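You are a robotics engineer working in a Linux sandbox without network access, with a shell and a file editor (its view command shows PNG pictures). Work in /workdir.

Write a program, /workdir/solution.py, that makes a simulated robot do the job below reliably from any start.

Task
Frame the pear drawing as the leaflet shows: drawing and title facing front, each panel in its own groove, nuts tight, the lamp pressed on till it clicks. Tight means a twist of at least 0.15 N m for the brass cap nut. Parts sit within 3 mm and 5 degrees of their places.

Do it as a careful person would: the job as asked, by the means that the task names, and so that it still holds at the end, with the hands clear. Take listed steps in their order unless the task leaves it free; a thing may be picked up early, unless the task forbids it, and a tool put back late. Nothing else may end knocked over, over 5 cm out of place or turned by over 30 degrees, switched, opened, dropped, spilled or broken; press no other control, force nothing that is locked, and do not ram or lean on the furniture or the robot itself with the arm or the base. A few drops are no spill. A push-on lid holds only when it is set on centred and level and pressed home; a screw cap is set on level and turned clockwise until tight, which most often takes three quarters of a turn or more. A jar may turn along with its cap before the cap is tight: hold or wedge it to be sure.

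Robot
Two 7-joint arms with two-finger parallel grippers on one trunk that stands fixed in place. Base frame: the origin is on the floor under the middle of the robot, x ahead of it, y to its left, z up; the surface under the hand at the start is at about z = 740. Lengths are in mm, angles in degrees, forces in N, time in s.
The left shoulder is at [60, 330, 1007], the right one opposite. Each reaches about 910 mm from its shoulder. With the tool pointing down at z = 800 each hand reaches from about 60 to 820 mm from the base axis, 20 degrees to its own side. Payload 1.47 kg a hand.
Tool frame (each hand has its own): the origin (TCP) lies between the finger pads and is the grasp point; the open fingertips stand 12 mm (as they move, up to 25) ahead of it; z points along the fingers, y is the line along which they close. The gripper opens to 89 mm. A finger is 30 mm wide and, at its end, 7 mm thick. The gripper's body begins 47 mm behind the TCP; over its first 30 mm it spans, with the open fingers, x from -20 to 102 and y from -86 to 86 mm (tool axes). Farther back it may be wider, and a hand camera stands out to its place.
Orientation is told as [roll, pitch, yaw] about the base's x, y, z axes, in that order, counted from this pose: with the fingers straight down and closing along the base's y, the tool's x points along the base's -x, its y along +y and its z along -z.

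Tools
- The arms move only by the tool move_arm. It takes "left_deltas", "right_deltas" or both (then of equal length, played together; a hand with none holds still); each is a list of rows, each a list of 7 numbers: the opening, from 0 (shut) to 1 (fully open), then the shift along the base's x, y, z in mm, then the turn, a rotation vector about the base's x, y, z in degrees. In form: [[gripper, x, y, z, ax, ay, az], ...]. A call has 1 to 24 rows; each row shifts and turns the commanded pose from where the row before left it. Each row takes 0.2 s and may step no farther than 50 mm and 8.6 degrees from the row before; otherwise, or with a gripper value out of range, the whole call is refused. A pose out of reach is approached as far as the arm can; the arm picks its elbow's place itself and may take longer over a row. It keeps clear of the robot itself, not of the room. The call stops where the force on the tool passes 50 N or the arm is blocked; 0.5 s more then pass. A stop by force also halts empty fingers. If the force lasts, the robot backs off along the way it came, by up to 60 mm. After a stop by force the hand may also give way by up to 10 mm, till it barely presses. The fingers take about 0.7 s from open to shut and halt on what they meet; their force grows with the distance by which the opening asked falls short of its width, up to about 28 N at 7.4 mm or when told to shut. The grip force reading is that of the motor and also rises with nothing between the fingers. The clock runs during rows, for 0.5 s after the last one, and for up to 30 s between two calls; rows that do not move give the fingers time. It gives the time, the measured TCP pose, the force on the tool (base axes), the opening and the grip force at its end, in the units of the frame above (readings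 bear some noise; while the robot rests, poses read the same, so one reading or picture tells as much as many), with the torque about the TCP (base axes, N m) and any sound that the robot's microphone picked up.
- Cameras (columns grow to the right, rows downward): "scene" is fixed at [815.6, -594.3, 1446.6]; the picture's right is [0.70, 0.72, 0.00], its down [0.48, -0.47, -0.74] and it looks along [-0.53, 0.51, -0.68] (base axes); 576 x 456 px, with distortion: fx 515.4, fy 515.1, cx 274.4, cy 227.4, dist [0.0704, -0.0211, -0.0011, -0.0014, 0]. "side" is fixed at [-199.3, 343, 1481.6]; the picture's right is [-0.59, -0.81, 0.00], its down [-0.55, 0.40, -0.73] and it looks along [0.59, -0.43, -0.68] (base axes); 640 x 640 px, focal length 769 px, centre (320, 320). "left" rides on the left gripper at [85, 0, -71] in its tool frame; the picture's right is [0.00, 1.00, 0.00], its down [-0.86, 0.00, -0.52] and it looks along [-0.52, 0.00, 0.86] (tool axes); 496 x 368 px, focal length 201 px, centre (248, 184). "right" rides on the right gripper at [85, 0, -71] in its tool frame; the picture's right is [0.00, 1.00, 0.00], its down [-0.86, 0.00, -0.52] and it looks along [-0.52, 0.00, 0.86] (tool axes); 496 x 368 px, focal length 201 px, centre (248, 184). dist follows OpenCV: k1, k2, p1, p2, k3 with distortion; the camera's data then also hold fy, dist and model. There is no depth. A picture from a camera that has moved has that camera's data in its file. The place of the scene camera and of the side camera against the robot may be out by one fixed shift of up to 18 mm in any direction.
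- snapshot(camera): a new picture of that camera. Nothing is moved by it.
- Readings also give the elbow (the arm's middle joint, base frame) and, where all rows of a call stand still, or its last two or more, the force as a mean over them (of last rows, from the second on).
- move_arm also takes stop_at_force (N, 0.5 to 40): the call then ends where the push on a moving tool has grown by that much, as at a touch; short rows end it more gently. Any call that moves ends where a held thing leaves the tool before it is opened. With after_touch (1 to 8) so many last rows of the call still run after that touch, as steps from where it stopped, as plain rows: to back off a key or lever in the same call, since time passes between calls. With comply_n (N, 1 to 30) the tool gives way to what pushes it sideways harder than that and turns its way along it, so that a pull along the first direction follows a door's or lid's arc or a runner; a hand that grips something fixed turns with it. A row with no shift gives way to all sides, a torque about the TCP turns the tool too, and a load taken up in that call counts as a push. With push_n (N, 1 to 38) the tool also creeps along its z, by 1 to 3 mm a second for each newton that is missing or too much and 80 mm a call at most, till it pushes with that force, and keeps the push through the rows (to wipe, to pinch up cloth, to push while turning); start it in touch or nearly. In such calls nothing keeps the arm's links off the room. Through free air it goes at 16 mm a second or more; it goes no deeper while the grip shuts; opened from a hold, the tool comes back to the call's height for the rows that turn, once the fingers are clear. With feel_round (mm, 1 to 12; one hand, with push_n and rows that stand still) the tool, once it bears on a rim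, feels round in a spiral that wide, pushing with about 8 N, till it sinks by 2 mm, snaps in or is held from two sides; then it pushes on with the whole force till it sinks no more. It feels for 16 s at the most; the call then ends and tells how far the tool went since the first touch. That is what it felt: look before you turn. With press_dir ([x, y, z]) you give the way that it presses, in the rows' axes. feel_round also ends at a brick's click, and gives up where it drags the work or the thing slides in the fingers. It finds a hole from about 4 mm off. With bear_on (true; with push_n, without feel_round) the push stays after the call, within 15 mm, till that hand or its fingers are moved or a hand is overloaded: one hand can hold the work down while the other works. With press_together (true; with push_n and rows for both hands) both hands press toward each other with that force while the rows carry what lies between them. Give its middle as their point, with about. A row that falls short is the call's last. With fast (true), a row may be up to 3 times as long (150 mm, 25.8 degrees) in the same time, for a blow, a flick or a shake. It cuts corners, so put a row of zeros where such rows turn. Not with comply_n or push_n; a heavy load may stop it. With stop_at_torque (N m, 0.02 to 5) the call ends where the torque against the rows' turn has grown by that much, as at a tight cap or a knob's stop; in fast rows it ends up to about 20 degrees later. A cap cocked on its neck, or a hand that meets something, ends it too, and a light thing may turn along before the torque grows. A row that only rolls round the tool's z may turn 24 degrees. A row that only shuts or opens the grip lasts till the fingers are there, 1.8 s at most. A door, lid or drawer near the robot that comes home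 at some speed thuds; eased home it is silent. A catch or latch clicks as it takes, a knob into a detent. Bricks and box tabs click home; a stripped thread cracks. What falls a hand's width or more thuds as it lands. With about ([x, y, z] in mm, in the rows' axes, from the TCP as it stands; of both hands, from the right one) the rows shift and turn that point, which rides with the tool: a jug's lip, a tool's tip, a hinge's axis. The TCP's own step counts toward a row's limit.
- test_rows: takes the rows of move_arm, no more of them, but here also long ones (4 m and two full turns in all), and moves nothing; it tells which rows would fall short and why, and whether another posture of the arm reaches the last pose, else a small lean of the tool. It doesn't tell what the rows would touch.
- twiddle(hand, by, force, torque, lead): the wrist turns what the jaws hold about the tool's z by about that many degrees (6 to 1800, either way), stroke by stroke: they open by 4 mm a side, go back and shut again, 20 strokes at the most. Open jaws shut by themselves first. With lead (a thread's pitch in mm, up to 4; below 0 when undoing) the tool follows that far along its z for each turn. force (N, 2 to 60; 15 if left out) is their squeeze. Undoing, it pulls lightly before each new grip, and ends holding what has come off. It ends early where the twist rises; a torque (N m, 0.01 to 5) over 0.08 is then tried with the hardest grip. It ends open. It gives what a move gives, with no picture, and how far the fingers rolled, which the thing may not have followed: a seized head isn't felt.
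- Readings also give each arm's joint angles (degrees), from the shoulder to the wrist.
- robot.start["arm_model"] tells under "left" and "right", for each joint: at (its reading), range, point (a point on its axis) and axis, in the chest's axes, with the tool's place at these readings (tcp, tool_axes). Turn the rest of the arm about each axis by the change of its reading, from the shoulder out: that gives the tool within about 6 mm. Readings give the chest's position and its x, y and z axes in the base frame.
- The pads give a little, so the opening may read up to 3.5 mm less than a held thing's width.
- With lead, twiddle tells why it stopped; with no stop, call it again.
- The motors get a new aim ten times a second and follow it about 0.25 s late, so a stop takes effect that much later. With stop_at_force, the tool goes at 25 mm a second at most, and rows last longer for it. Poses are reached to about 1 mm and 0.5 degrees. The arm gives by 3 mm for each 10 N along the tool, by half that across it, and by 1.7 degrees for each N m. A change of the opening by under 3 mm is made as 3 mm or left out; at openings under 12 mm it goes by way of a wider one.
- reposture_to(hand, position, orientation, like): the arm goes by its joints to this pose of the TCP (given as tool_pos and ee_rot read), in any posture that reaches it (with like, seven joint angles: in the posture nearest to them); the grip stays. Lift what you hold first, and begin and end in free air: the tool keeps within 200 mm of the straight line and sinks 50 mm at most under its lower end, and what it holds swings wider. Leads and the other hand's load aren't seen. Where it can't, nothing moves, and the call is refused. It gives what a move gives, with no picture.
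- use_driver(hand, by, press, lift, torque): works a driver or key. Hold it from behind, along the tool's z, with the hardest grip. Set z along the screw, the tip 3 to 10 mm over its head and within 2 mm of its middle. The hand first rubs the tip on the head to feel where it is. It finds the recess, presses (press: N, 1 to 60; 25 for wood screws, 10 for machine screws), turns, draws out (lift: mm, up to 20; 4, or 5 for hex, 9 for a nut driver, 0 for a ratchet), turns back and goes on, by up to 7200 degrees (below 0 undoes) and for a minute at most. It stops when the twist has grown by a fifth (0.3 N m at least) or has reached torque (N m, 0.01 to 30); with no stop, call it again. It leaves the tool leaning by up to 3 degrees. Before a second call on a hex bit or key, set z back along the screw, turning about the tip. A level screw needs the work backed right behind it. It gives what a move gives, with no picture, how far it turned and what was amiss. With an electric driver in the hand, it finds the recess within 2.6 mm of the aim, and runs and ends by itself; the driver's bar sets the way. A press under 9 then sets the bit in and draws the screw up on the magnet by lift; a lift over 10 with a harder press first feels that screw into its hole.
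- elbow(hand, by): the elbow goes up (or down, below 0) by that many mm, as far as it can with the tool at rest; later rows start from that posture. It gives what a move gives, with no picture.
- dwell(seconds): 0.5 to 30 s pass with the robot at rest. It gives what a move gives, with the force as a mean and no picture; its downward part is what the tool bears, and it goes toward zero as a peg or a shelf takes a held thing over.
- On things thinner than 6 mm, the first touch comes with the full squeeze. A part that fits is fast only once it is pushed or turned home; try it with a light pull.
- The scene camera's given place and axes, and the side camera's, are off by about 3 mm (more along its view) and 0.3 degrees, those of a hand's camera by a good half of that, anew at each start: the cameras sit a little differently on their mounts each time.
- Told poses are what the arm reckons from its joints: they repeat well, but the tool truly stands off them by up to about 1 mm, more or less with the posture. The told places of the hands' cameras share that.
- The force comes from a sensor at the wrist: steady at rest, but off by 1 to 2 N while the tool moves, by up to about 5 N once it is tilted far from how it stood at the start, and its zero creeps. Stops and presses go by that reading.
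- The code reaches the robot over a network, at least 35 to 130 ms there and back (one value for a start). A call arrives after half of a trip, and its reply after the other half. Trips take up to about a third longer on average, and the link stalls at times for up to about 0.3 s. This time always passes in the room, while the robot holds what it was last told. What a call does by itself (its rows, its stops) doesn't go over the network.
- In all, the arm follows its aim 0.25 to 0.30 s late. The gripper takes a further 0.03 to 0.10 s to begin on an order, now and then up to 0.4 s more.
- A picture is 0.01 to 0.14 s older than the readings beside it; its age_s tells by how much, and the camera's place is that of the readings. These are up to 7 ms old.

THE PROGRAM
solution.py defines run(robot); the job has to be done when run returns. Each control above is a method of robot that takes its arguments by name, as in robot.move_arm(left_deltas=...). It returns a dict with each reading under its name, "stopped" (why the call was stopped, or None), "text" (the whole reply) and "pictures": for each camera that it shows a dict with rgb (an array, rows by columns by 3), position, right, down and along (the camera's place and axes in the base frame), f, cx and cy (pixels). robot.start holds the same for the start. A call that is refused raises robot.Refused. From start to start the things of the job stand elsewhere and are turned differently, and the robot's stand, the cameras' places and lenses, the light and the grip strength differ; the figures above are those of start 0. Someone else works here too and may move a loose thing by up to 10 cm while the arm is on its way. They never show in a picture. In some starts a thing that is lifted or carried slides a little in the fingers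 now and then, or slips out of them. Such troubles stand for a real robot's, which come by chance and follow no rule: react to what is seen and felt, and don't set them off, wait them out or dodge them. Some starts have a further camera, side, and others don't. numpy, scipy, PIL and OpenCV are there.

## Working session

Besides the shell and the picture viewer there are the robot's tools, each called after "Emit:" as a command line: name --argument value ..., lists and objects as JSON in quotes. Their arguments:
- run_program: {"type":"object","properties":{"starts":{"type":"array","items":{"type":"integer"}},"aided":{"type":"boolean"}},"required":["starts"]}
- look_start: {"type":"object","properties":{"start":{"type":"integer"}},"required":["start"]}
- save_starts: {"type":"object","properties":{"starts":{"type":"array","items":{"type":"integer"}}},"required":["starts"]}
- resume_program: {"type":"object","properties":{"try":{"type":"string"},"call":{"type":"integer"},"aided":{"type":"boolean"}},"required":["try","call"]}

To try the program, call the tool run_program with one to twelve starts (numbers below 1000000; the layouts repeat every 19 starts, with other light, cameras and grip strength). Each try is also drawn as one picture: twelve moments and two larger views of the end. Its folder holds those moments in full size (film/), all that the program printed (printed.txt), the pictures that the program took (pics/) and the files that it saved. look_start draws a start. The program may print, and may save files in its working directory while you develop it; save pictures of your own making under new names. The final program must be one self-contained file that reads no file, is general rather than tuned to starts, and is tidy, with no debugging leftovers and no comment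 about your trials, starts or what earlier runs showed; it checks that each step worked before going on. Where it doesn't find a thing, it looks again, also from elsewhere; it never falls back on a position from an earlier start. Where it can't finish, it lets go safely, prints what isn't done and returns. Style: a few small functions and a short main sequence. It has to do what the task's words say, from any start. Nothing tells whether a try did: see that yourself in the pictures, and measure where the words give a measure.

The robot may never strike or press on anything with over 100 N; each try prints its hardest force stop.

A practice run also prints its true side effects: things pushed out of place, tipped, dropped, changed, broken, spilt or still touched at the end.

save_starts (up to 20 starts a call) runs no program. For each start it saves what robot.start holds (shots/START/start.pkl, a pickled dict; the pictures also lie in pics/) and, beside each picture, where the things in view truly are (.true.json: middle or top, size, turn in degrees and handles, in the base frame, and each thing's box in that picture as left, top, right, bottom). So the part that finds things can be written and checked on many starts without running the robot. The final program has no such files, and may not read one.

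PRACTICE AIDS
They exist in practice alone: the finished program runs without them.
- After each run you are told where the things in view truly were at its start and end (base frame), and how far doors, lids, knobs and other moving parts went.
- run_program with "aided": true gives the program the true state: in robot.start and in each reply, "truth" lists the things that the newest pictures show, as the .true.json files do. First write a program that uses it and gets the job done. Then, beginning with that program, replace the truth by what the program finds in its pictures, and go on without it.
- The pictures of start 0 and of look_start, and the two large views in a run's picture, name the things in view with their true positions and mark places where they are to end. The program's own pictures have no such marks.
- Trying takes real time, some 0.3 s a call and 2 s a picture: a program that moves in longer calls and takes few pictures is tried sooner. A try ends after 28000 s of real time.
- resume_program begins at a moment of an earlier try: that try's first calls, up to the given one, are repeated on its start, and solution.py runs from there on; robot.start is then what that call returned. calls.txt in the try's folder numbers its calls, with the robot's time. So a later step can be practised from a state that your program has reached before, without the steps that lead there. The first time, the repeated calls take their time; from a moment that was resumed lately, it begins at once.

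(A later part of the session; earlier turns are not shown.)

```bash
cd /workdir && cat src/c_vision.py src/e_hand.py
```

```text
# ---------------------------------------------------------------- fitting shapes to pictures

def ramp(value, low, high):
    return np.clip((value - low) / (high - low), 0, 1)


def tints(image):
    """How much each pixel looks like each of the colours; the gripper's body tells what is white."""
    logs = np.log(image + 8)
    logs = logs - logs[..., 1:2]
    red, _, blue = np.moveaxis(logs - np.median(logs[-12:-2, 180:320], (0, 1)), -1, 0)
    dark = np.log(178 / (image[..., 1] + 8))
    walnut = ramp(red + 0.6 * blue + 0.15 * dark, 0.06, 0.14) * ramp(red, 0.06, 0.14)
    brass = ramp(-blue - 1.2 * np.maximum(0, red - 0.1), 0.36, 0.5) * ramp(red, -0.2, -0.1)
    glint = 0.7 * ramp(image[..., :2].min(-1), 235, 248)
    paper = ramp(np.hypot(red, blue), 0.16, 0.1) * ramp(dark, 0.5, 0.3)
    brown = ramp(red, 0.12, 0.18) * ramp(blue, -0.15, -0.25)
    return np.dstack([walnut, np.maximum(brass, glint), paper, ramp(blue, 0.04, 0.1), brown, ramp(red, -0.15, -0.3)]).astype(np.float32)


class View:
    """A picture of a hand's camera. Its pose is the told one, put right by the hand's mount.

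    Its backdrop is an earlier picture from the same place: the edges in that one are not a panel's."""

    def __init__(self, picture, hand, robot_boxes):
        axes = np.c_[picture["right"], picture["down"], picture["along"]]
        self.told = pose(picture["position"], Rotation.from_matrix(axes).as_matrix())
        self.hand, self.robot_boxes, self.backdrop = hand, robot_boxes, hand.backdrop
        self.f, self.centre = picture["f"], np.array([picture["cx"], picture["cy"]]) - 0.5
        self.image = cv2.GaussianBlur(picture["rgb"].astype(np.float32), (0, 0), 0.6)
        self.tints = tints(self.image)
        self.hue = 100 + 300 * np.log((self.image[..., :1] + 20) / (self.image[..., 1:2] + 20)) * np.float32([1, -1, 0])
        self.size = np.array(self.image.shape[1::-1])

    @property
    def pose(self):
        return self.told @ self.hand.mount

    @property
    def eye(self):
        return self.pose[:3, 3]

    def project(self, points):
        T = self.pose
        p = (points - T[:3, 3]) @ T[:3, :3]
        return self.centre + self.f * p[..., :2] / np.maximum(p[..., 2:], 1e-3)

    def inside(self, pixels):
        return ((pixels > 3) & (pixels < self.size - 4)).all(-1)

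    def shows(self, points, blockers=NO_BOXES):
        return self.inside(self.project(points)) & ~hidden(points, self.eye, np.vstack([self.robot_boxes, blockers]))

    def sample(self, image, points):
        """The image's values at these points."""
        column, row = np.moveaxis(np.clip(self.project(points) + 0.5, 0, self.size - 1).astype(int), -1, 0)
        return image[row, column]

    def depth(self, boxes):
        """For each pixel, how far ahead the nearest box lies (inf where there is none)."""
        pixels = np.stack(np.meshgrid(np.arange(0.5, self.size[0], 2), np.arange(0.5, self.size[1], 2)), -1).reshape(-1, 2)
        ahead = apply(self.pose, np.c_[(pixels - self.centre) / self.f * 100, np.full(len(pixels), 100)])
        coarse = 100 * first_hit(self.eye, ahead, boxes).reshape(self.size[::-1] // 2)
        return coarse.repeat(2, 0).repeat(2, 1)

    def edges(self, shape, T, blockers=NO_BOXES):
        """The shape's edge points that show here (base frame), their pixels, and the edges' normals.

        Edges that run close inside the silhouette are left out: the picture can't tell them from it."""
        points, along = shape.outline(apply(inv(T), self.eye))
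        points, along = apply(T, points), along @ T[:3, :3].T
        ok = self.shows(points, blockers)
        points, along = points[ok], along[ok]
        rays = points - self.eye
        aside = unit(np.cross(rays, along)) * norm(rays)[:, None] / self.f
        beside = points + np.reshape([0.2, -0.2, 2.2, -2.2], (4, 1, 1)) * aside
        covered = first_hit(self.eye, beside.reshape(-1, 3), T @ shape.blocks).reshape(2, 2, -1) < np.inf
        ok = covered[1].all(0) | ~covered[0].all(0)
        pixels = self.project(points[ok])
        tangent = unit(self.project(points[ok] + along[ok]) - pixels)
        return points[ok], pixels, tangent[:, ::-1] * (1, -1)

    def slopes(self, line, tangent, shape):
        """How steeply the colour changes along lines of pixels; a clear thing mostly changes the hue of what is behind it."""
        colour = sum(cv2.remap(self.hue if shape.clear else self.image, (line + k * tangent).astype(np.float32), None,
                               cv2.INTER_LINEAR, borderMode=cv2.BORDER_REPLICATE) for k in (-1.2, 0, 1.2)) / 3
        slope = norm(colour[:, 2:] - colour[:, :-2]) / np.sqrt(colour[:, 1:-1].mean(2) / 100 + 0.1)
        if self.backdrop and shape in (PANEL, PANE):
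            return np.maximum(0, slope - 1.1 * self.backdrop.slopes(line, tangent, shape))
        return slope

    def steps(self, pixels, normals, reach, shape):
        """How far along each normal the picture's nearest edge lies, and a weight for its contrast."""
        if not len(pixels):
            return np.zeros(0), np.zeros(0)
        at = np.arange(-reach - 1.5, reach + 1.6, 0.5)
        slope = self.slopes(pixels[:, None] + at[:, None] * normals[:, None], normals[:, None, ::-1] * (1, -1), shape)
        before, here, after, at = slope[:, :-2], slope[:, 1:-1], slope[:, 2:], at[2:-2]
        peak = (here >= before) & (here >= after)
        best = np.arange(len(here)), np.argmax(peak * np.sqrt(here) * np.exp(-(at / reach) ** 2), 1)
        a, b, c = before[best], here[best], after[best]
        offset = at[best[1]] + np.clip(0.25 * (a - c) / np.minimum(a - 2 * b + c, -1e-6), -0.5, 0.5)
        return offset, peak[best] * np.clip((b - 3) / 10, 0, 1)

    def pull(self, points, normals):
        """How the pixels move along the normals as the points move (per mm, base axes)."""
        R = self.pose[:3, :3]
        p = (points - self.eye) @ R
        return self.f / p[:, 2:] * np.c_[normals, -(normals * p[:, :2]).sum(1) / p[:, 2]] @ R.T


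def twist_rows(points, pull, frame):
    """The pulls per mm of shift and per degree of turn, in the axes of frame and about its origin."""
    R = frame[:3, :3]
    return np.c_[pull @ R, np.radians(np.cross(points - frame[:3, 3], pull) @ R)]


def robust_step(rows, offsets, weights, reach, sigma, so_far):
    """The least-squares step that closes the offsets, outliers faded, with a prior of sigma on the total."""
    step, stiffness = np.zeros(rows.shape[1]), np.asarray(sigma, float) ** -2.0
    for spread in (0.8, 0.5, 0.35, 0.25, 0.25):
        w = weights / (1 + ((offsets - rows @ step) / (spread * reach)) ** 2) ** 2 / (0.6 * reach) ** 2
        step = np.linalg.solve(rows.T @ (rows * w[:, None]) + np.diag(stiffness),
                               rows.T @ (w * offsets) - stiffness * so_far)
    return step


def fit(jobs, views, blockers=NO_BOXES, reaches=(5, 3, 2, 1.5, 1.5), slack=0.1, mounts=False):
    """The poses at which the shapes' edges lie on those of the pictures.

    A job is (shape, pose, sigma, frame): sigma tells how far the shape may shift and turn in that frame.
    Each camera may stand off by slack; with mounts, how the cameras sit on the hands is found as well."""
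    hands = list(dict.fromkeys(view.hand for view in views)) if mounts else []
    sigma = np.concatenate([job[2] for job in jobs] + [[1.5] * 3 + [0.2] * 3] * len(hands) + [[slack] * 3] * len(views))
    total, poses = np.zeros(len(sigma)), [job[1] for job in jobs]
    for reach in reaches:
        for k, hand in enumerate(hands, len(jobs)):
            hand.mount = pose(*total[6 * k:6 * k + 6].reshape(2, 3))
        found = []
        for (j, (shape, _, _, frame)), (k, view) in itertools.product(enumerate(jobs), enumerate(views)):
            own = slice(len(sigma) - 3 * k - 3, len(sigma) - 3 * k)
            others = [T @ job[0].boxes for i, (job, T) in enumerate(zip(jobs, poses)) if i != j]
            before = grown(np.vstack([blockers] + others), -0.3)
            points, pixels, normals = view.edges(shape, pose(total[own]) @ poses[j], before)
            pull, rows = view.pull(points, normals), np.zeros((len(points), len(sigma)))
            rows[:, 6 * j:6 * j + 6], rows[:, own] = twist_rows(points, pull, frame), pull
            if mounts:
                mount = 6 * (len(jobs) + hands.index(view.hand))
                rows[:, mount:mount + 6] = -twist_rows(points, pull, view.pose)
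            found.append((rows, *view.steps(pixels, normals, reach, shape)))
        total += robust_step(*map(np.concatenate, zip(*found)), reach, sigma, total)
        poses = [frame @ pose(*total[6 * j:6 * j + 6].reshape(2, 3)) @ inv(frame) @ T
                 for j, (_, T, _, frame) in enumerate(jobs)]
    return poses


def fit_one(shape, T, sigma, views, blockers=NO_BOXES, reaches=(5, 3, 2, 1.5)):
    """As fit, for one shape that may shift and turn in the base's axes."""
    return fit([(shape, T, sigma, pose(apply(T, shape.middle)))], views, blockers, reaches)[0]


def support(shape, T, views, blockers=NO_BOXES):
    """The share of the shape's visible edge points that lie on an edge of the pictures."""
    hits = []
    for view in views:
        offset, weight = view.steps(*view.edges(shape, T, blockers)[1:], 1.5, shape)
        hits.append(weight * np.exp(-(offset / 0.9) ** 2))
    hits = np.concatenate(hits)
    return hits.sum() / (len(hits) + 10)


# ---------------------------------------------------------------- finding shapes by their colours

CUBE_TURNS = np.array([pose(turn=R) for R in Rotation.create_group("O").as_matrix()])


class Evidence:
    """What the pictures say of a point: near 1 where all show the colour there, below 0 where they don't."""

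    def __init__(self, views, known):
        self.views = views
        self.depths = [view.depth(view.robot_boxes) for view in views]
        self.maps = []
        sheets = boxes_of(thing for thing in known if thing.shape is LEAFLET)
        for view in views:
            glint = view.tints[..., PAPER] * (view.depth(sheets) == np.inf)
            doubt = np.maximum(glint, ramp(view.image[..., 1], 70, 45))[..., None]
            votes = (view.tints - 1.5 * (1 - view.tints) * (1 - doubt))[..., :4].copy()
            self.maps.append(cv2.GaussianBlur(cv2.dilate(cv2.medianBlur(votes, 3), None), (0, 0), 1))
        for thing in known:
            self.explain(thing)

    def explain(self, thing):
        """From now on the thing hides what is behind it, and its own colour counts for little."""
        for view, depth, votes in zip(self.views, self.depths, self.maps):
            for b, colour in zip(grown(thing.boxes, 2), thing.shape.colours):
                own = view.depth([b])
                np.minimum(depth, own + 3, out=depth)
                np.minimum(votes[..., colour], 0.1, out=votes[..., colour], where=own < np.inf)

    def __call__(self, points, colours):
        total, count = 0, 0.7
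        for view, depth, votes in zip(self.views, self.depths, self.maps):
            T = view.pose.astype(np.float32)
            p = (points.astype(np.float32) - T[:3, 3]) @ T[:3, :3]
            scale = view.f / np.maximum(p[..., 2], 1)
            column, row = [np.clip(p[..., k] * scale + view.centre[k] + 0.5, 0, view.size[k] - 1).astype(int) for k in (0, 1)]
            shows = (column % (view.size[0] - 1) > 0) & (row % (view.size[1] - 1) > 0) & (p[..., 2] < depth[row, column])
            total, count = total + shows * votes[row, column, colours], count + shows
        return total / count

    def score(self, shape, poses):
        """How well the shape's colours show within it, and not beyond."""
        votes = self(apply(poses, np.vstack([shape.spots, shape.beyond])), np.r_[shape.spot_colours, [shape.colours[0]] * len(shape.beyond)])
        return votes[..., :len(shape.spots)].mean(-1) - 0.3 * np.maximum(votes[..., len(shape.spots):], -0.5).mean(-1)


def grooviness(T, views, blockers):
    """Above 0 where a post's +y face shows grooves, below 0 where it shows none, 0 where it isn't seen."""
    marks = np.array([[(x + dx, 11, z) for dx in (-3.75, 0, 3.75)] for x in GROOVES for z in range(25, 170, 10)])
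    total, weight = 0, 0.3
    for view in views:
        points = apply(T, marks[:, 1] + (0, 0.5, 0))
        rays = view.eye - points
        sharp = unit(rays) @ T[:3, 1] * view.f / norm(rays) * view.shows(points, blockers)
        share = ramp(sharp, 0.3, 0.6) / len(points)
        shade = np.log(8 + cv2.remap(view.image[..., 0], view.project(apply(T, marks)).astype(np.float32), None, cv2.INTER_LINEAR))
        total, weight = total + share @ (shade @ (0.5, -1, 0.5)), weight + share.sum()
    return np.clip((total - 0.03 * (weight - 0.3)) / weight, -0.05, 0.05) * 20


def climb(score, poses, shift, turn, random):
    """The poses, made better by ever smaller random steps; the worse ones of each place are dropped on the way."""
    scores = score(poses)
    for size in np.geomspace(1, 0.15, 28):
        order = np.argsort(-scores)
        cells = (poses[order, :3, 3] // 50) @ (1, 100, 10000)
        crowd = np.tril(cells[:, None] == cells, -1).sum(1)
        keep = order[np.argsort(0.04 * crowd - scores[order])[:int(40 + 400 * size ** 3)]]
        poses, scores = poses[keep], scores[keep]
        steps = random.normal(size=((2 if size > 0.5 else 8) * len(keep), 6))
        steps *= size * (random.random(steps.shape) < 0.4)
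        moves = np.tile(np.eye(4), (len(steps), 1, 1))
        moves[:, :3, 3], moves[:, :3, :3] = shift * steps[:, :3], Rotation.from_rotvec(turn * steps[:, 3:], degrees=True).as_matrix()
        tries = poses @ moves.reshape(-1, *poses.shape)
        tries, tried = np.vstack([poses[None], tries]), np.vstack([scores, score(tries)])
        best = tried.argmax(0), np.arange(len(poses))
        poses, scores = tries[best], tried[best]
    return poses[np.argsort(-scores)]


def distinct(poses, apart, most):
    """The first few of the poses that lie apart from each other."""
    kept = []
    for T in poses:
        if len(kept) < most and all(norm(T[:3, 3] - K[:3, 3]) > apart for K in kept):
            kept.append(T)
    return np.array(kept)


def likeliness(shape, poses, evidence, floor):
    """The evidence for each pose, with a liking for upright ones and none for those sunk into the table."""
    sunk = np.maximum(0, floor - apply(poses, shape.corners)[..., 2].min(-1))
    return evidence.score(shape, poses) - 0.03 * sunk + 0.12 * ramp(poses[..., 2, 2], 0.8, 0.95)


def best_fit(shape, poses, evidence, floor, blockers, reaches):
    """The best of the fits that begin at these poses, and its merit: about 1 for a true one."""
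    found = []
    for T in poses:
        T = fit_one(shape, T, [4] * 3 + [1e-3 if shape is NUT else 6] * 3, evidence.views, blockers, reaches)
        merit = 0.5 * likeliness(shape, T, evidence, floor) + support(shape, T, evidence.views, blockers)
        found.append((merit + (0.1 * grooviness(T, evidence.views, blockers) if shape is POST else 0), T))
    return max(found, key=lambda option: option[0])


def hunt(shape, evidence, points, floor, blockers):
    """The shape's best pose among the points of its colour, after its merit."""
    random, lengthwise = np.random.default_rng(0), np.eye(3)[shape.size.argmax()]
    votes = evidence(points, shape.colours[0])
    points, weights = points[votes > 0.3], votes[votes > 0.3] ** 2
    if len(points) < 2:
        return 0, None
    first, second = points[random.choice(len(points), (2, 40000), p=weights / weights.sum())]
    near = np.abs(norm(second - first) / shape.size.max() - 0.6) < 0.35
    seeds, back = np.array([pose(p) for p in first[:300]]), pose(-shape.middle)
    if shape is not NUT and near.any():
        turns = CUBE_TURNS[np.abs(CUBE_TURNS[:, 2, :3] @ lengthwise) > 0.5]
        seeds = np.array([aimed((a + b) / 2, b - a, Z + 0.01) for a, b in zip(first[near][:1000], second[near])])
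        seeds = (seeds[:, None] @ turns[random.integers(8, size=(len(seeds), 3))]).reshape(-1, 4, 4)
    rough = climb(lambda poses: likeliness(shape, poses @ back, evidence, floor), seeds,
                  shape.size.max() / 14 + 2, 18 * (shape is not NUT), random)
    merit, T = best_fit(shape, distinct(rough, 12, 7) @ back, evidence, floor, blockers, (5, 3, 1.5))
    rolls = np.array([inv(back) @ pose(turn=flip * np.roll(lengthwise, 1)) @ pose(turn=roll * lengthwise) @ back
                      for roll in range(0, 360, 30) for flip in (0, 180)])
    for _ in range(2 * (shape is not NUT)):
        before, (merit, T) = merit, best_fit(shape, T @ rolls, evidence, floor, blockers, (4, 2, 1.5))
        if merit > max(1, before - 0.02) and merit < before + 0.1:
            break
    return best_fit(shape, [T], evidence, floor, blockers, (2, 1.5))


# ---------------------------------------------------------------- hands

ROOM = 25  # the distance that a travelling hand likes to keep
STEADY = 0.35  # a smaller turn only adds to the error


class Hand:
    """One arm with its gripper and camera, and what it holds."""

    def __init__(self, robot, side, scene):
        self.robot, self.side, self.scene = robot, side, scene
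        self.arm, self.other = Arm(robot.start, side), None
        self.mount, self.opening, self.backdrop = pose(), FULL_OPENING, None
        self.load = self.hold = self.span = None  # the thing in the fingers, its pose in the tool's frame, its width
        self.read(robot.start)

    def read(self, reply):
        self.pose, self.width = tool_pose(reply, self.side), reply[self.side + "_grip_width"]
        self.q, self.force = np.array(reply[self.side + "_joint angles"]), np.array(reply[self.side + "_contact_force"])
        if self.load:
            self.load.pose = self.pose @ self.hold

    def call(self, control, **arguments):
        reply = getattr(self.robot, control)(**arguments)
        self.read(reply)
        self.backdrop = None
        self.scene.clicked |= "snap" in str(reply.get("heard"))
        if self.load and self.width < 1:
            name, self.load.pose, self.load = self.load.name, None, None
            raise Trouble(f"the {name} slipped out of the fingers")
        return reply

    def move(self, poses, step=30, **options):
        """Goes through the poses on straight lines; only a touch that was asked for may stop it."""
        rows = []
        for A, B in zip([self.pose] + list(poses), poses):
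            shift, turn = gap(A, B)
            turn *= norm(turn) > (STEADY if len(poses) == 1 else 0.01)
            n = int(max(norm(shift) / step, norm(turn) / 8.5)) + 1
            rows += [[self.opening / FULL_OPENING] + np.r_[shift / n, turn / n].round(3).tolist()] * n
        for k in range(0, len(rows), 24):
            reply = self.call("move_arm", **{self.side + "_deltas": rows[k:k + 24]}, **options)
            if reply["stopped"] and "row's line" in reply["stopped"]:
                break
            if reply["stopped"] or any("out of reach" in key for key in reply):
                raise Trouble(f"the {self.side} hand didn't get through: {reply['stopped'] or 'out of reach'}")
        return reply

    def carry(self, poses, **options):
        """As move, with poses of the thing in the fingers."""
        if norm(gap(self.load.pose, poses[-1])[1]) < STEADY:
            poses = [pose(T[:3, 3], self.load.pose[:3, :3]) for T in poses]
        return self.move(poses @ inv(self.hold), **options)

    def grip(self, opening):
        self.opening = float(np.clip(opening, 0, FULL_OPENING))
        self.call("move_arm", **{self.side + "_deltas": [[self.opening / FULL_OPENING] + [0] * 6]})

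    def snap(self):
        picture = self.robot.snapshot(camera=self.side)["pictures"][self.side]
        return View(picture, self, np.vstack([grown(self.pose @ gripper_boxes(self.width), 1.5), self.other.body()]))

    def carried(self):
        """The boxes that move with the tool, in its frame."""
        return np.vstack([hand_boxes(self.width)] + ([self.hold @ self.load.shape.boxes] if self.load else []))

    def body(self):
        return np.vstack([self.pose @ hand_boxes(self.width), self.arm.boxes(self.q[None])[0], [self.arm.column]])

    def swept(self, path):
        """The room that hand and arm take on a path from here."""
        q = self.arm.track(np.array([path]), self.q)[0][0]
        return np.vstack([*np.array(path)[:, None] @ self.carried(), *self.arm.boxes(q)])

    def obstacles(self, *but):
        return np.vstack([self.scene.boxes(self.load, *but), [self.arm.column, self.other.arm.column, MAST]])

    def clearance(self, q, carried, obstacles, joints=True):
        """For each posture, how free it is of the obstacles (mm) and of the joints' ends (4 for a degree)."""
        flat = q.reshape(-1, 7)
        sets = np.concatenate([self.arm.tools(flat)[:, None] @ carried, self.arm.boxes(flat)[:, 1:]], 1)
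        slack = 4 * self.arm.slack(flat) if joints else ROOM
        return np.minimum(separation(sets, obstacles, ROOM), slack).reshape(q.shape[:-1])

    def postures(self, paths, carried, obstacles):
        """For each path (n x m poses): the best posture to begin it in, and the least clearance on the way."""
        best, starts = np.full(len(paths), -99.0), np.zeros((len(paths), 7))
        for swing in (0, 40, -40):
            k = np.flatnonzero(best < 3)
            if len(k):
                q, miss = self.arm.track(paths[k], self.arm.postures(paths[k, 0], swing)[0])
                free = np.where(miss < 1, self.clearance(q, carried, obstacles).min(1), -99)
                better = free > best[k]
                best[k[better]], starts[k[better]] = free[better], q[better, 0]
        return starts, best

    def route(self, goal, q_goal, obstacles):
        """Postures to pass on straight joint lines to the goal, or None."""
        ends, carried = np.array([self.pose, goal]), self.carried()
        q_ends = np.array([self.arm.solve(ends[:1], self.q)[0][0], q_goal])
        free_ends = self.clearance(q_ends, carried, obstacles)
        inward = unit((self.arm.shoulder - ends[:, :3, 3]) * (1, 1, 0))
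        top = ends[:, 2, 3].max()
        lifts = [(0, 0), (50, 50)] + [top + up - ends[:, 2, 3] for up in (0, 50, 100, 160, 230, 300)]
        vias = [pose(lift[k] * Z + back * inward[k]) @ ends[k] for lift in lifts for back in (0, 110) for k in (0, 1)]
        vias = self.arm.solve(np.array(vias), np.tile(q_ends, (len(vias) // 2, 1)), 8)[0].reshape(-1, 2, 7)
        at = np.r_[np.linspace(0, 1, 10), np.linspace(1, 2, 24), np.linspace(2, 3, 10)]
        blend, random = np.maximum(0, 1 - np.abs(at[:, None] - range(4))), np.random.default_rng(0)
        for tries_left in range(14, -1, -1):
            routes = np.array([[q_ends[0], *pair, q_ends[1]] for pair in vias])
            q = blend @ routes
            free, tips = self.clearance(q, carried, obstacles), self.arm.tools(q.reshape(-1, 7))[:, :3, 3]
            ramp = (free_ends + 0.25 * norm(tips[:, None] - ends[:, :3, 3])).min(1).reshape(free.shape)
            lack = np.maximum(0, np.minimum(ROOM, ramp) - free)
            k = np.argmin(norm(np.diff(routes, axis=1)).sum(1) + 10 * lack.max(1) + lack.sum(1))
            if lack[k].max() < 6 or not tries_left and free[k].min() > min(6, *free_ends) - 2:
                return routes[k]
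            vias = vias[k] + random.normal(size=(24, 2, 7)) * np.linspace(0, 16, 24)[:, None, None]
        return None

    def travel(self, goal, q_goal, then=()):
        """Goes to the goal clear of everything, in a posture like q_goal, from which it can go on through then."""
        onward = self.arm.track(np.array([[goal, *then]]), q_goal)[0][0]
        if not self.other.load and self.clearance(onward, self.carried(), self.other.body(), False).min() < ROOM:
            self.other.park()
        if not self.go(goal, onward, then) and (self.other.load or not self.other.park() or not self.go(goal, onward, then)):
            raise NoWay(f"the {self.side} hand finds no way")

    def go(self, goal, onward, then=()):
        """Follows a route to the goal, if there is one: by rows where they keep the arm clear, else by its joints."""
        obstacles = np.vstack([self.obstacles(), grown(self.other.body(), 10)])
        route = self.route(goal, onward[0], obstacles)
        if route is None:
            return False
        path = self.rows(route)
        q, miss = self.arm.track(np.array([[*path, *then]]), route[0])
        wanted = min(15, self.clearance(np.r_[route, onward], NO_BOXES, obstacles).min()) - 3
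        if miss[0] > 2 or self.clearance(q[0], NO_BOXES, obstacles).min() < wanted:
            for T, q in zip(self.arm.tools(route[1:]), route[1:]):
                if np.abs(q - self.q).max() > 3:
                    turn = Rotation.from_matrix(T[:3, :3] @ np.diag([-1.0, 1, -1])).as_euler("xyz", degrees=True)
                    self.call("reposture_to", hand=self.side, position=T[:3, 3].tolist(), orientation=turn.tolist(), like=q.tolist())
            path = [goal]
        self.move(path)
        return True

    def rows(self, route):
        """The tool's poses along a route, a row apart."""
        fine = np.vstack([np.linspace(a, b, 60) for a, b in zip(route, route[1:])])
        tools = self.arm.tools(fine)
        shift, turn = gap(tools[:-1], tools[1:])
        clock = np.r_[0, np.cumsum(np.max([norm(shift) / 28, norm(turn) / 8, np.abs(np.diff(fine, axis=0)).max(1) / 9], 0))]
        ticks = np.linspace(0, clock[-1], int(clock[-1]) + 2)[1:]
        return self.arm.tools(np.transpose([np.interp(ticks, clock, joint) for joint in fine.T]))

    def park(self):
        """Goes out of the other hand's way; tells whether it moved."""
        outward = self.arm.outward
        rests = np.array([aimed(self.arm.shoulder + (x, y * outward, 150), -Z, -outward * X) for x, y in ((250, 110), (130, 220))])
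        q, free = self.postures(rests[:, None], self.carried(), np.vstack([self.obstacles(), self.other.body()]))
        k = free.argmax()
        return norm(gap(self.pose, rests[k])[0]) > 20 and self.go(rests[k], q[k:k + 1])


def look(hands, target, eyes, costs, avoid=NO_BOXES):
    """A picture of the target from one of the eyes, each of which has its cost; None where no hand gets there."""
    cameras = [aimed(eye, target - eye, (np.cos(a), np.sin(a), 0.01)) @ pose(turn=(-8, 0, 0))
               for eye in eyes for a in np.radians(np.arange(0, 360, 30))]
    tools, costs = cameras @ inv(CAMERA), np.repeat(costs, 12)
    tools, costs = tools[tools[:, 2, 2] < 0.1], costs[tools[:, 2, 2] < 0.1]
    options = []
    for hand in hands:
        q, free = hand.postures(tools[:, None], hand.carried(), np.vstack([hand.obstacles(), grown(avoid, 15)]))
        cost = costs + norm(q - hand.q) + 2 * np.abs(q[:, 2]) + 8 * (ROOM - free)
        options += [(cost[k], hand, tools[k], q[k]) for k in np.flatnonzero(free > 12)]
    for _, hand, goal, q in sorted(options, key=lambda option: option[0])[:3]:
        try:
            hand.travel(goal, q)
            return hand.snap()
        except NoWay:
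            continue
    return None
```

```bash
cd /workdir && cat src/h_work.py; cat tmp/logged.py; cat build.py
```

```text
# ---------------------------------------------------------------- measuring a part at its seat

GRIP_PLAY = np.array((3, 0.7, 3, 0.25, 3, 0.25))  # how far a part may be off in the fingers (tool axes)


def foot_doubt(hand, views):
    """How unsure such pictures leave the place of the held part's foot."""
    part, stiffness = hand.load, np.diag(GRIP_PLAY ** -2)
    for view in views:
        points, _, normals = view.edges(part.shape, part.pose, hand.scene.others(part))
        rows = twist_rows(points, view.pull(points, normals), hand.pose)
        stiffness = stiffness + 30 * rows.T @ rows / (len(rows) + 20)
    foot = apply(part.pose, np.array([-Y, Y]) * part.shape.size[1] / 2)
    moves = twist_rows(foot.repeat(3, 0), np.tile(np.diag([1, 1, 0.5]), (2, 1)), hand.pose)
    return np.sqrt(np.trace(moves @ np.linalg.solve(stiffness, moves.T)) / 2)


def watch(hand, path):
    """Brings the other hand's camera to where it best sees the held part, clear of this hand's path; tells if it could."""
    own, target = hand.snap(), hand.load.pose[:3, 3] + (0.25 * hand.load.shape.size[2] - 15) * Z
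    eyes = [apply(pose(target, turn * Z) @ pose(turn=up * Y), -far * X)
            for turn in range(0, 360, 20) for up, far in ((20, 220), (35, 200), (35, 270), (55, 230))]
    costs = []
    for eye in eyes:
        view = copy.copy(own)
        view.told, view.robot_boxes = aimed(eye, target - eye, -Z), hand.body()
        costs.append(600 * foot_doubt(hand, [own, view]))
    return look([hand.other], target, eyes, costs, hand.swept(path)) is not None


def measure(plan, views, sigma, frame, guesses):
    """Finds the part, and what it goes into, from some guesses of which the first is likeliest; gives its pose and its seat's."""
    part, shape, scene = plan.part, plan.part.shape, plan.hand.scene
    bases = [thing for thing in scene.fixed() if thing.name in ("plinth", plan.seat.on) and thing is not part]
    blockers = scene.others(part)

    def merit(T):
        moved = norm(apply(T, shape.corners) - apply(guesses[0], shape.corners)).mean()
        return support(shape, T, views, blockers) - (0.15 if shape.clear else 0.04) * ramp(moved, 1, 4)

    fits = [fit([(shape, T, np.where(sigma > 1, sigma, 0.01), frame)], views, blockers, (5, 3, 2), 0.5)[0] for T in guesses]
    jobs = [(shape, max([guesses[0], *fits], key=merit), np.minimum(sigma, 1.5), frame)]
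    jobs += [(base.shape, base.pose, (0.4, 0.4, 0.4, 0.1, 0.1, 3 if base.shape is LAMP_ARM else 0.1), base.pose) for base in bases]
    T, *found = fit(jobs, views, scene.others(part, *bases), (3, 2, 1.5, 1.5), 0.8)
    goals = [F @ inv(base.pose) @ plan.goal for F, base in zip(found, bases) if base.name == plan.seat.on] or [plan.goal]
    return T, pose(np.mean(goals, 0)[:3, 3], goals[0][:3, :3])


def measure_held(plan, cameras):
    """Finds how the part lies in the fingers now, where it can only have slid along the pads; gives the pose of its seat."""
    hand, pivots = plan.hand, plan.part.shape is not NUT
    views = [camera.snap() for camera in cameras]
    shift, turn = gap(pose(), hand.hold @ plan.tool)
    slips = [pose(shift * (X + Z), turn * Y), pose()] + [pose(by * way) for by in (-10, -5, 5, 10) for way in (X, Z)]
    slips += [pose(turn=by * Y) for by in (-16, -8, -3, 3, 8, 16) if pivots]
    sigma = GRIP_PLAY * (1, 1, 1, 1, 1 if pivots else 0.1, 1 if pivots else 0.01)
    plan.part.pose, goal = measure(plan, views, sigma, hand.pose, hand.pose @ slips @ inv(plan.tool))
    hand.hold = inv(hand.pose) @ plan.part.pose
    return goal


def measure_free(plan, cameras):
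    """Finds the part after the fingers have let it go; gives the pose of its seat."""
    views, sigma = [camera.snap() for camera in cameras], np.array((1, 1, 2, 1, 1, 0.01 if plan.part.shape is NUT else 1))
    plan.part.pose, goal = measure(plan, views, sigma, plan.goal, [raised(plan.goal, height) for height in (0, 3, 6, 10, 15, 20)])
    return goal


def standing(part, goal):
    """How high the part stands over its seat, and how far it is astray otherwise."""
    ends = part.shape.middle + np.diag(part.shape.size)[part.shape.size.argmax()] * [[-0.5], [0.5]]
    off = apply(part.pose, ends) - apply(goal, ends)
    return off[:, 2].mean(), norm(off - off[:, 2].mean() * Z).max()


# ---------------------------------------------------------------- picking, seating, pressing, tightening

def pick(plan):
    """Takes the part up from where it lies."""
    hand, part, blockers = plan.hand, plan.part, plan.hand.scene.others(plan.part)
    grasp = part.pose @ plan.tool
    hand.grip(plan.width + PLAY)
    hand.travel(grasp @ pose(-APPROACH * Z), plan.postures[0], [grasp, raised(grasp, lift_for(part))])
    views = [hand.snap()]
    part.pose = fit_one(part.shape, part.pose, [1.2] * 3 + [0.01 if part.shape is NUT else 0.7] * 3, views, blockers, (5, 3, 2, 1.5))
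    if part.name not in PANELS and support(part.shape, part.pose, views, blockers) < 0.3:
        raise Trouble(f"the {part.name} is no longer where it was")
    grasp = part.pose @ plan.tool
    hand.move([grasp @ pose(-25 * Z)], step=15)
    if hand.move([grasp], step=5, stop_at_force=8)["stopped"]:
        raise Trouble(f"the fingers met something on their way to the {part.name}")
    hand.grip(0)
    if not max(1, plan.width - 4.5) < hand.width < plan.width + 2:
        hand.grip(plan.width + PLAY)
        raise Trouble(f"the fingers missed the {part.name}")
    hand.load, hand.hold, hand.span = part, inv(plan.tool), plan.width
    lifted = raised(hand.pose, lift_for(part))
    if hand.move([raised(hand.pose, 30)], step=5, stop_at_force=20)["stopped"]:
        raise Trouble(f"the {part.name} doesn't come free")
    hand.move([lifted])


def insert(plan, cameras):
    """Lowers the held part into its seat; where it meets a rim, it is lifted, measured anew and tried a little aside."""
    hand, part, seat = plan.hand, plan.part, plan.seat
    heights = [height for height in seat.depth + np.arange(3, -5, -1.3) if height > seat.gap - 3] + [seat.gap - 3]
    for attempt in range(12):
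        hand.carry([raised(measure_held(plan, cameras), seat.depth + 6)], step=5, stop_at_force=8)
        aim = pose(turn=137.5 * attempt * Z)[:3, 0] * 0.55 * np.sqrt(max(0, attempt - 1))
        aim = pose(aim) @ measure_held(plan, cameras)
        hand.carry([raised(aim, height) for height in heights], step=4, stop_at_force=10)
        height, astray = standing(part, measure_held(plan, cameras))
        if seat is REST or height < (seat.gap + seat.depth) / 2 and astray < 3.5:
            return
        hand.move([raised(hand.pose, seat.depth + 10 - height)], step=10)
    raise Trouble(f"the {part.name} doesn't go into its seat")


def press(hands, plan, goal):
    """Presses the part home with shut fingertips, no harder than it needs."""
    part, top = plan.part, apply(goal, plan.seat.top)
    over = max(0, standing(part, goal)[0]) + 20
    tools = np.array([pose(top, turn * Z) @ pose(turn=(0, 180 + lean, 0)) @ pose((-15 * np.sign(lean), 0, -fingertip(0)))
                      for turn in range(0, 360, 30) for lean in (0, -15, 15, -30, 30)])
    options = []
    for hand in hands:
        q, free = hand.postures(np.stack([raised(tools, over), raised(tools, 8)], 1), hand_boxes(0), hand.obstacles(part))
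        cost = norm(q - hand.q) + 10 * angle(tools[:, :3, 2], -Z) + 5 * (ROOM - free)
        options += [(cost[k], hand, tools[k], q[k]) for k in np.flatnonzero(free > 5)]
    if not options:
        raise Trouble(f"no hand can press the {part.name}")
    _, hand, tool, q = min(options, key=lambda option: option[0])
    hand.grip(0)
    hand.travel(raised(tool, over), q, [tool])
    for force in (8, 16, 24, 31, 38):
        hand.move([raised(tool, max(8, hand.pose[2, 3] - tool[2, 3] - 8))])
        hand.move([raised(tool, -5 - force / 3)], step=2, stop_at_force=force)
        home = hand.scene.clicked if part.shape is LAMP else hand.pose[2, 3] < tool[2, 3] + 1.5
        hand.move([raised(tool, max(8, hand.pose[2, 3] - tool[2, 3] + 5))])
        if home:
            break
    hand.move([raised(tool, 50)])
    if not home:
        raise Trouble(f"the {part.name} doesn't go home")


def tighten(hand):
    """Screws the nut in the fingers down till it is tight."""
    hand.other.park()
    hand.load = None
    for _ in range(5):
        reply = hand.call("twiddle", hand=hand.side, by=1800, torque=0.25, lead=1)
        if reply["stopped"] or reply["fingers rolled"] < 200:
            return
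    raise Trouble("the nut doesn't get tight")


def place(hands, plan):
    """Brings the held part to its seat or rest, lets go, and sees to it that it is home."""
    hand, part, seat = plan.hand, plan.part, plan.seat
    over, down = [raised(plan.goal, height) @ inv(hand.hold) for height in (seat.depth + HOVER, seat.gap)]
    away = down @ pose(-APPROACH * Z)
    hand.travel(over, plan.postures[-1], [down, away])
    cameras = hands if watch(hand, [over, (over + down) / 2, down, away]) else [hand]
    hand.scene.clicked = False
    insert(plan, cameras)
    if part.shape is NUT and seat in SEATS:
        tighten(hand)
        cameras = [hand]
    hand.load = None
    hand.grip(plan.width + PLAY)
    hand.move([hand.pose @ pose(-APPROACH * Z)], step=12)
    goal = measure_free(plan, cameras)
    if seat not in SEATS:
        return
    height, astray = standing(part, goal)
    if not hand.scene.clicked if part.shape is LAMP else height > 1.5:
        press(hands, plan, goal)
    elif astray > 2.5:
        raise Trouble(f"the {part.name} isn't in its place")
    part.pose, part.seat = plan.goal, seat


def clear_out(hands):
    """Takes the hands out from among the things; what they hold is put down."""
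    for hand in hands:
        for _ in range(6):
            if hand.scene.known and separation(hand.pose @ hand.carried()[None], hand.obstacles())[0] < 12:
                hand.move([raised(hand.pose, 30) if hand.load else hand.pose @ pose(-30 * Z)], step=10)
        if hand.load:
            plan = rest_plan(hands, hand.load, hand)
            if not plan:
                raise Trouble(f"there is no place to put the {hand.load.name} down")
            place(hands, plan)


def run(robot):
    scene = Scene()
    hands = [Hand(robot, side, scene) for side in ("left", "right")]
    hands[0].other, hands[1].other = hands[1], hands[0]
    for _ in range(6):
        try:
            clear_out(hands)
            survey(hands)
            while scene.empty():
                plan = next_plan(hands, scene.empty()[0].name)
                pick(plan)
                place(hands, plan)
            break
        except (Trouble, robot.Refused) as trouble:
            print(f"Trouble: {trouble}")
    for hand in hands:
        hand.park()
    print("Not done: " + ", ".join(seat.name for seat in scene.empty()) if scene.empty() else "The drawing is framed.")
import pickle,time,os
_T0=time.time();_S={'clock':0,'n':0,'snaps':[],'k':0}
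def log(*a):
    with open('log.txt','a') as f: print(f"{_S['clock']:6.0f} #{_S['n']}",*a,file=f)
def _r(v,n=1): return np.round(np.asarray(v,float),n).tolist()
def _pr(T): return _r(np.r_[T[:3,3],gap(pose(),T)[1]])
def _rel(A,B): return _r(np.r_[gap(A,B)],1)
_vi=View.__init__
def _init(s,picture,hand,rb):
    _vi(s,picture,hand,rb);s.raw=({k:picture[k] for k in('rgb','position','right','down','along','f','cx','cy')},hand.side,rb)
View.__init__=_init
_call=Hand.call
def _c(s,control,**a):
    rows=a.get(s.side+'_deltas');_S['n']+=1
    r=getattr(s.robot,control)(**a);_S['clock']=r['clock']
    extra={k:r[k] for k in r if not k.startswith(('left_','right_','left j','right j','chest','text','stopped','pict','clock','truth','stops'))}
    if control!='snapshot':
        with open('calls.log','a') as f: print(f"{r['clock']:6.0f} #{_S['n']}",s.side[0],control,len(rows or ()),a.get('stop_at_force',''),r[s.side+'_tool_pos'],r[s.side+'_ee_rot'],'F',r[s.side+'_contact_force'],'w',r[s.side+'_grip_width'],'q',_r(r[s.side+'_joint angles'],0),r['stopped'] or '',extra or '',file=f)
    if extra or r['stopped'] and "row's line" not in r['stopped'] or control=='twiddle': log('   !',s.side,control,r[s.side+'_tool_pos'],r[s.side+'_contact_force'],r[s.side+'_moment'],r['stopped'],extra)
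    class R:
        pass
    real=s.robot;fake=R();setattr(fake,control,lambda **k:r);s.robot=fake
    try: return _call(s,control,**a)
    finally: s.robot=real
Hand.call=_c
def _state(hands):
    sc=hands[0].scene
    return dict(board=sc.board,leaflet=sc.leaflet.pose,rack=sc.rack,parts=[(p.pose,SEATS.index(p.seat) if p.seat else None) for p in sc.parts],mounts={h.side:h.mount for h in hands})
_find=Scene.find
def _f(s,views):
    _S['k']+=1;pickle.dump([v.raw for v in views],open('survey.pk' if not s.known else f"resurvey{_S['k']}.pk",'wb'));_find(s,views)
    log('survey',len(views),_r(s.board[:2,3]),[(p.name,None if p.pose is None else _r(p.middle,0)) for p in s.parts if not p.seat and p.name not in PANELS])
Scene.find=_f
_np=next_plan
def next_plan(hands,name):
    pickle.dump(_state(hands),open(f"state{_S['n']}.pk",'wb'));t=time.time()
    p=_np(hands,name);a,b=p.part.pose@p.tool,p.goal@p.tool
    log(f"PLAN {p.part.name} {p.hand.side} c{p.cost:.0f} w{p.width:.0f} lean {angle(a[:3,2],-Z):.0f}/{angle(b[:3,2],-Z):.0f} tip{_r(apply(p.tool,(0,0,fingertip(p.width))),0)} to {p.seat.name} {_r(p.goal[:3,3],0)} ({time.time()-t:.0f}s, real {time.time()-_T0:.0f})")
    return p
_fo=fit_one
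_pick=pick
def pick(plan):
    global fit_one
    def fo(shape,T,sigma,views,blockers,reaches):
        F=_fo(shape,T,sigma,views,blockers,reaches);log('  seen',_rel(T,F),'support %.2f'%support(shape,F,views,blockers))
        pickle.dump(dict(views=[v.raw for v in views],state=_state([plan.hand,plan.hand.other]),part=plan.hand.scene.parts.index(plan.part),T=F),open(f"m{_S['n']}.pk",'wb'));return F
    fit_one=fo
    try: _pick(plan)
    finally: fit_one=_fo
_measure=measure
def measure(plan,views,sigma,frame,guesses):
    st=_state([plan.hand,plan.hand.other]);T,goal=_measure(plan,views,sigma,frame,guesses);b=plan.hand.scene.others(plan.part)
    log('  meas d',_rel(plan.part.pose,T),'goal',_r(goal[:3,3]-plan.goal[:3,3]),'off',_rel(goal,T),'sup',[round(support(plan.part.shape,T,[v],b),2).item() for v in views])
    pickle.dump(dict(views=[v.raw for v in views],state=st,part=plan.hand.scene.parts.index(plan.part),T=T,goal=plan.goal,seat=SEATS.index(plan.seat) if plan.seat in SEATS else None,sigma=sigma,frame=frame,guesses=guesses,side=plan.hand.side),open(f"m{_S['n']}.pk",'wb'))
    return T,goal
_print=print
def print(*a,**k):
    if 'file' not in k: log('>>>',*a)
    _print(*a,**k)
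_snap=Hand.snap
def _s(s): _S['n']+=1;return _snap(s)
Hand.snap=_s
import glob,sys
src=''.join(open(f).read() for f in sorted(glob.glob('/workdir/src/*.py')))
if len(sys.argv)>1: src+='\n'+open(sys.argv[1]).read()
open('/workdir/solution.py','w').write(src)
```

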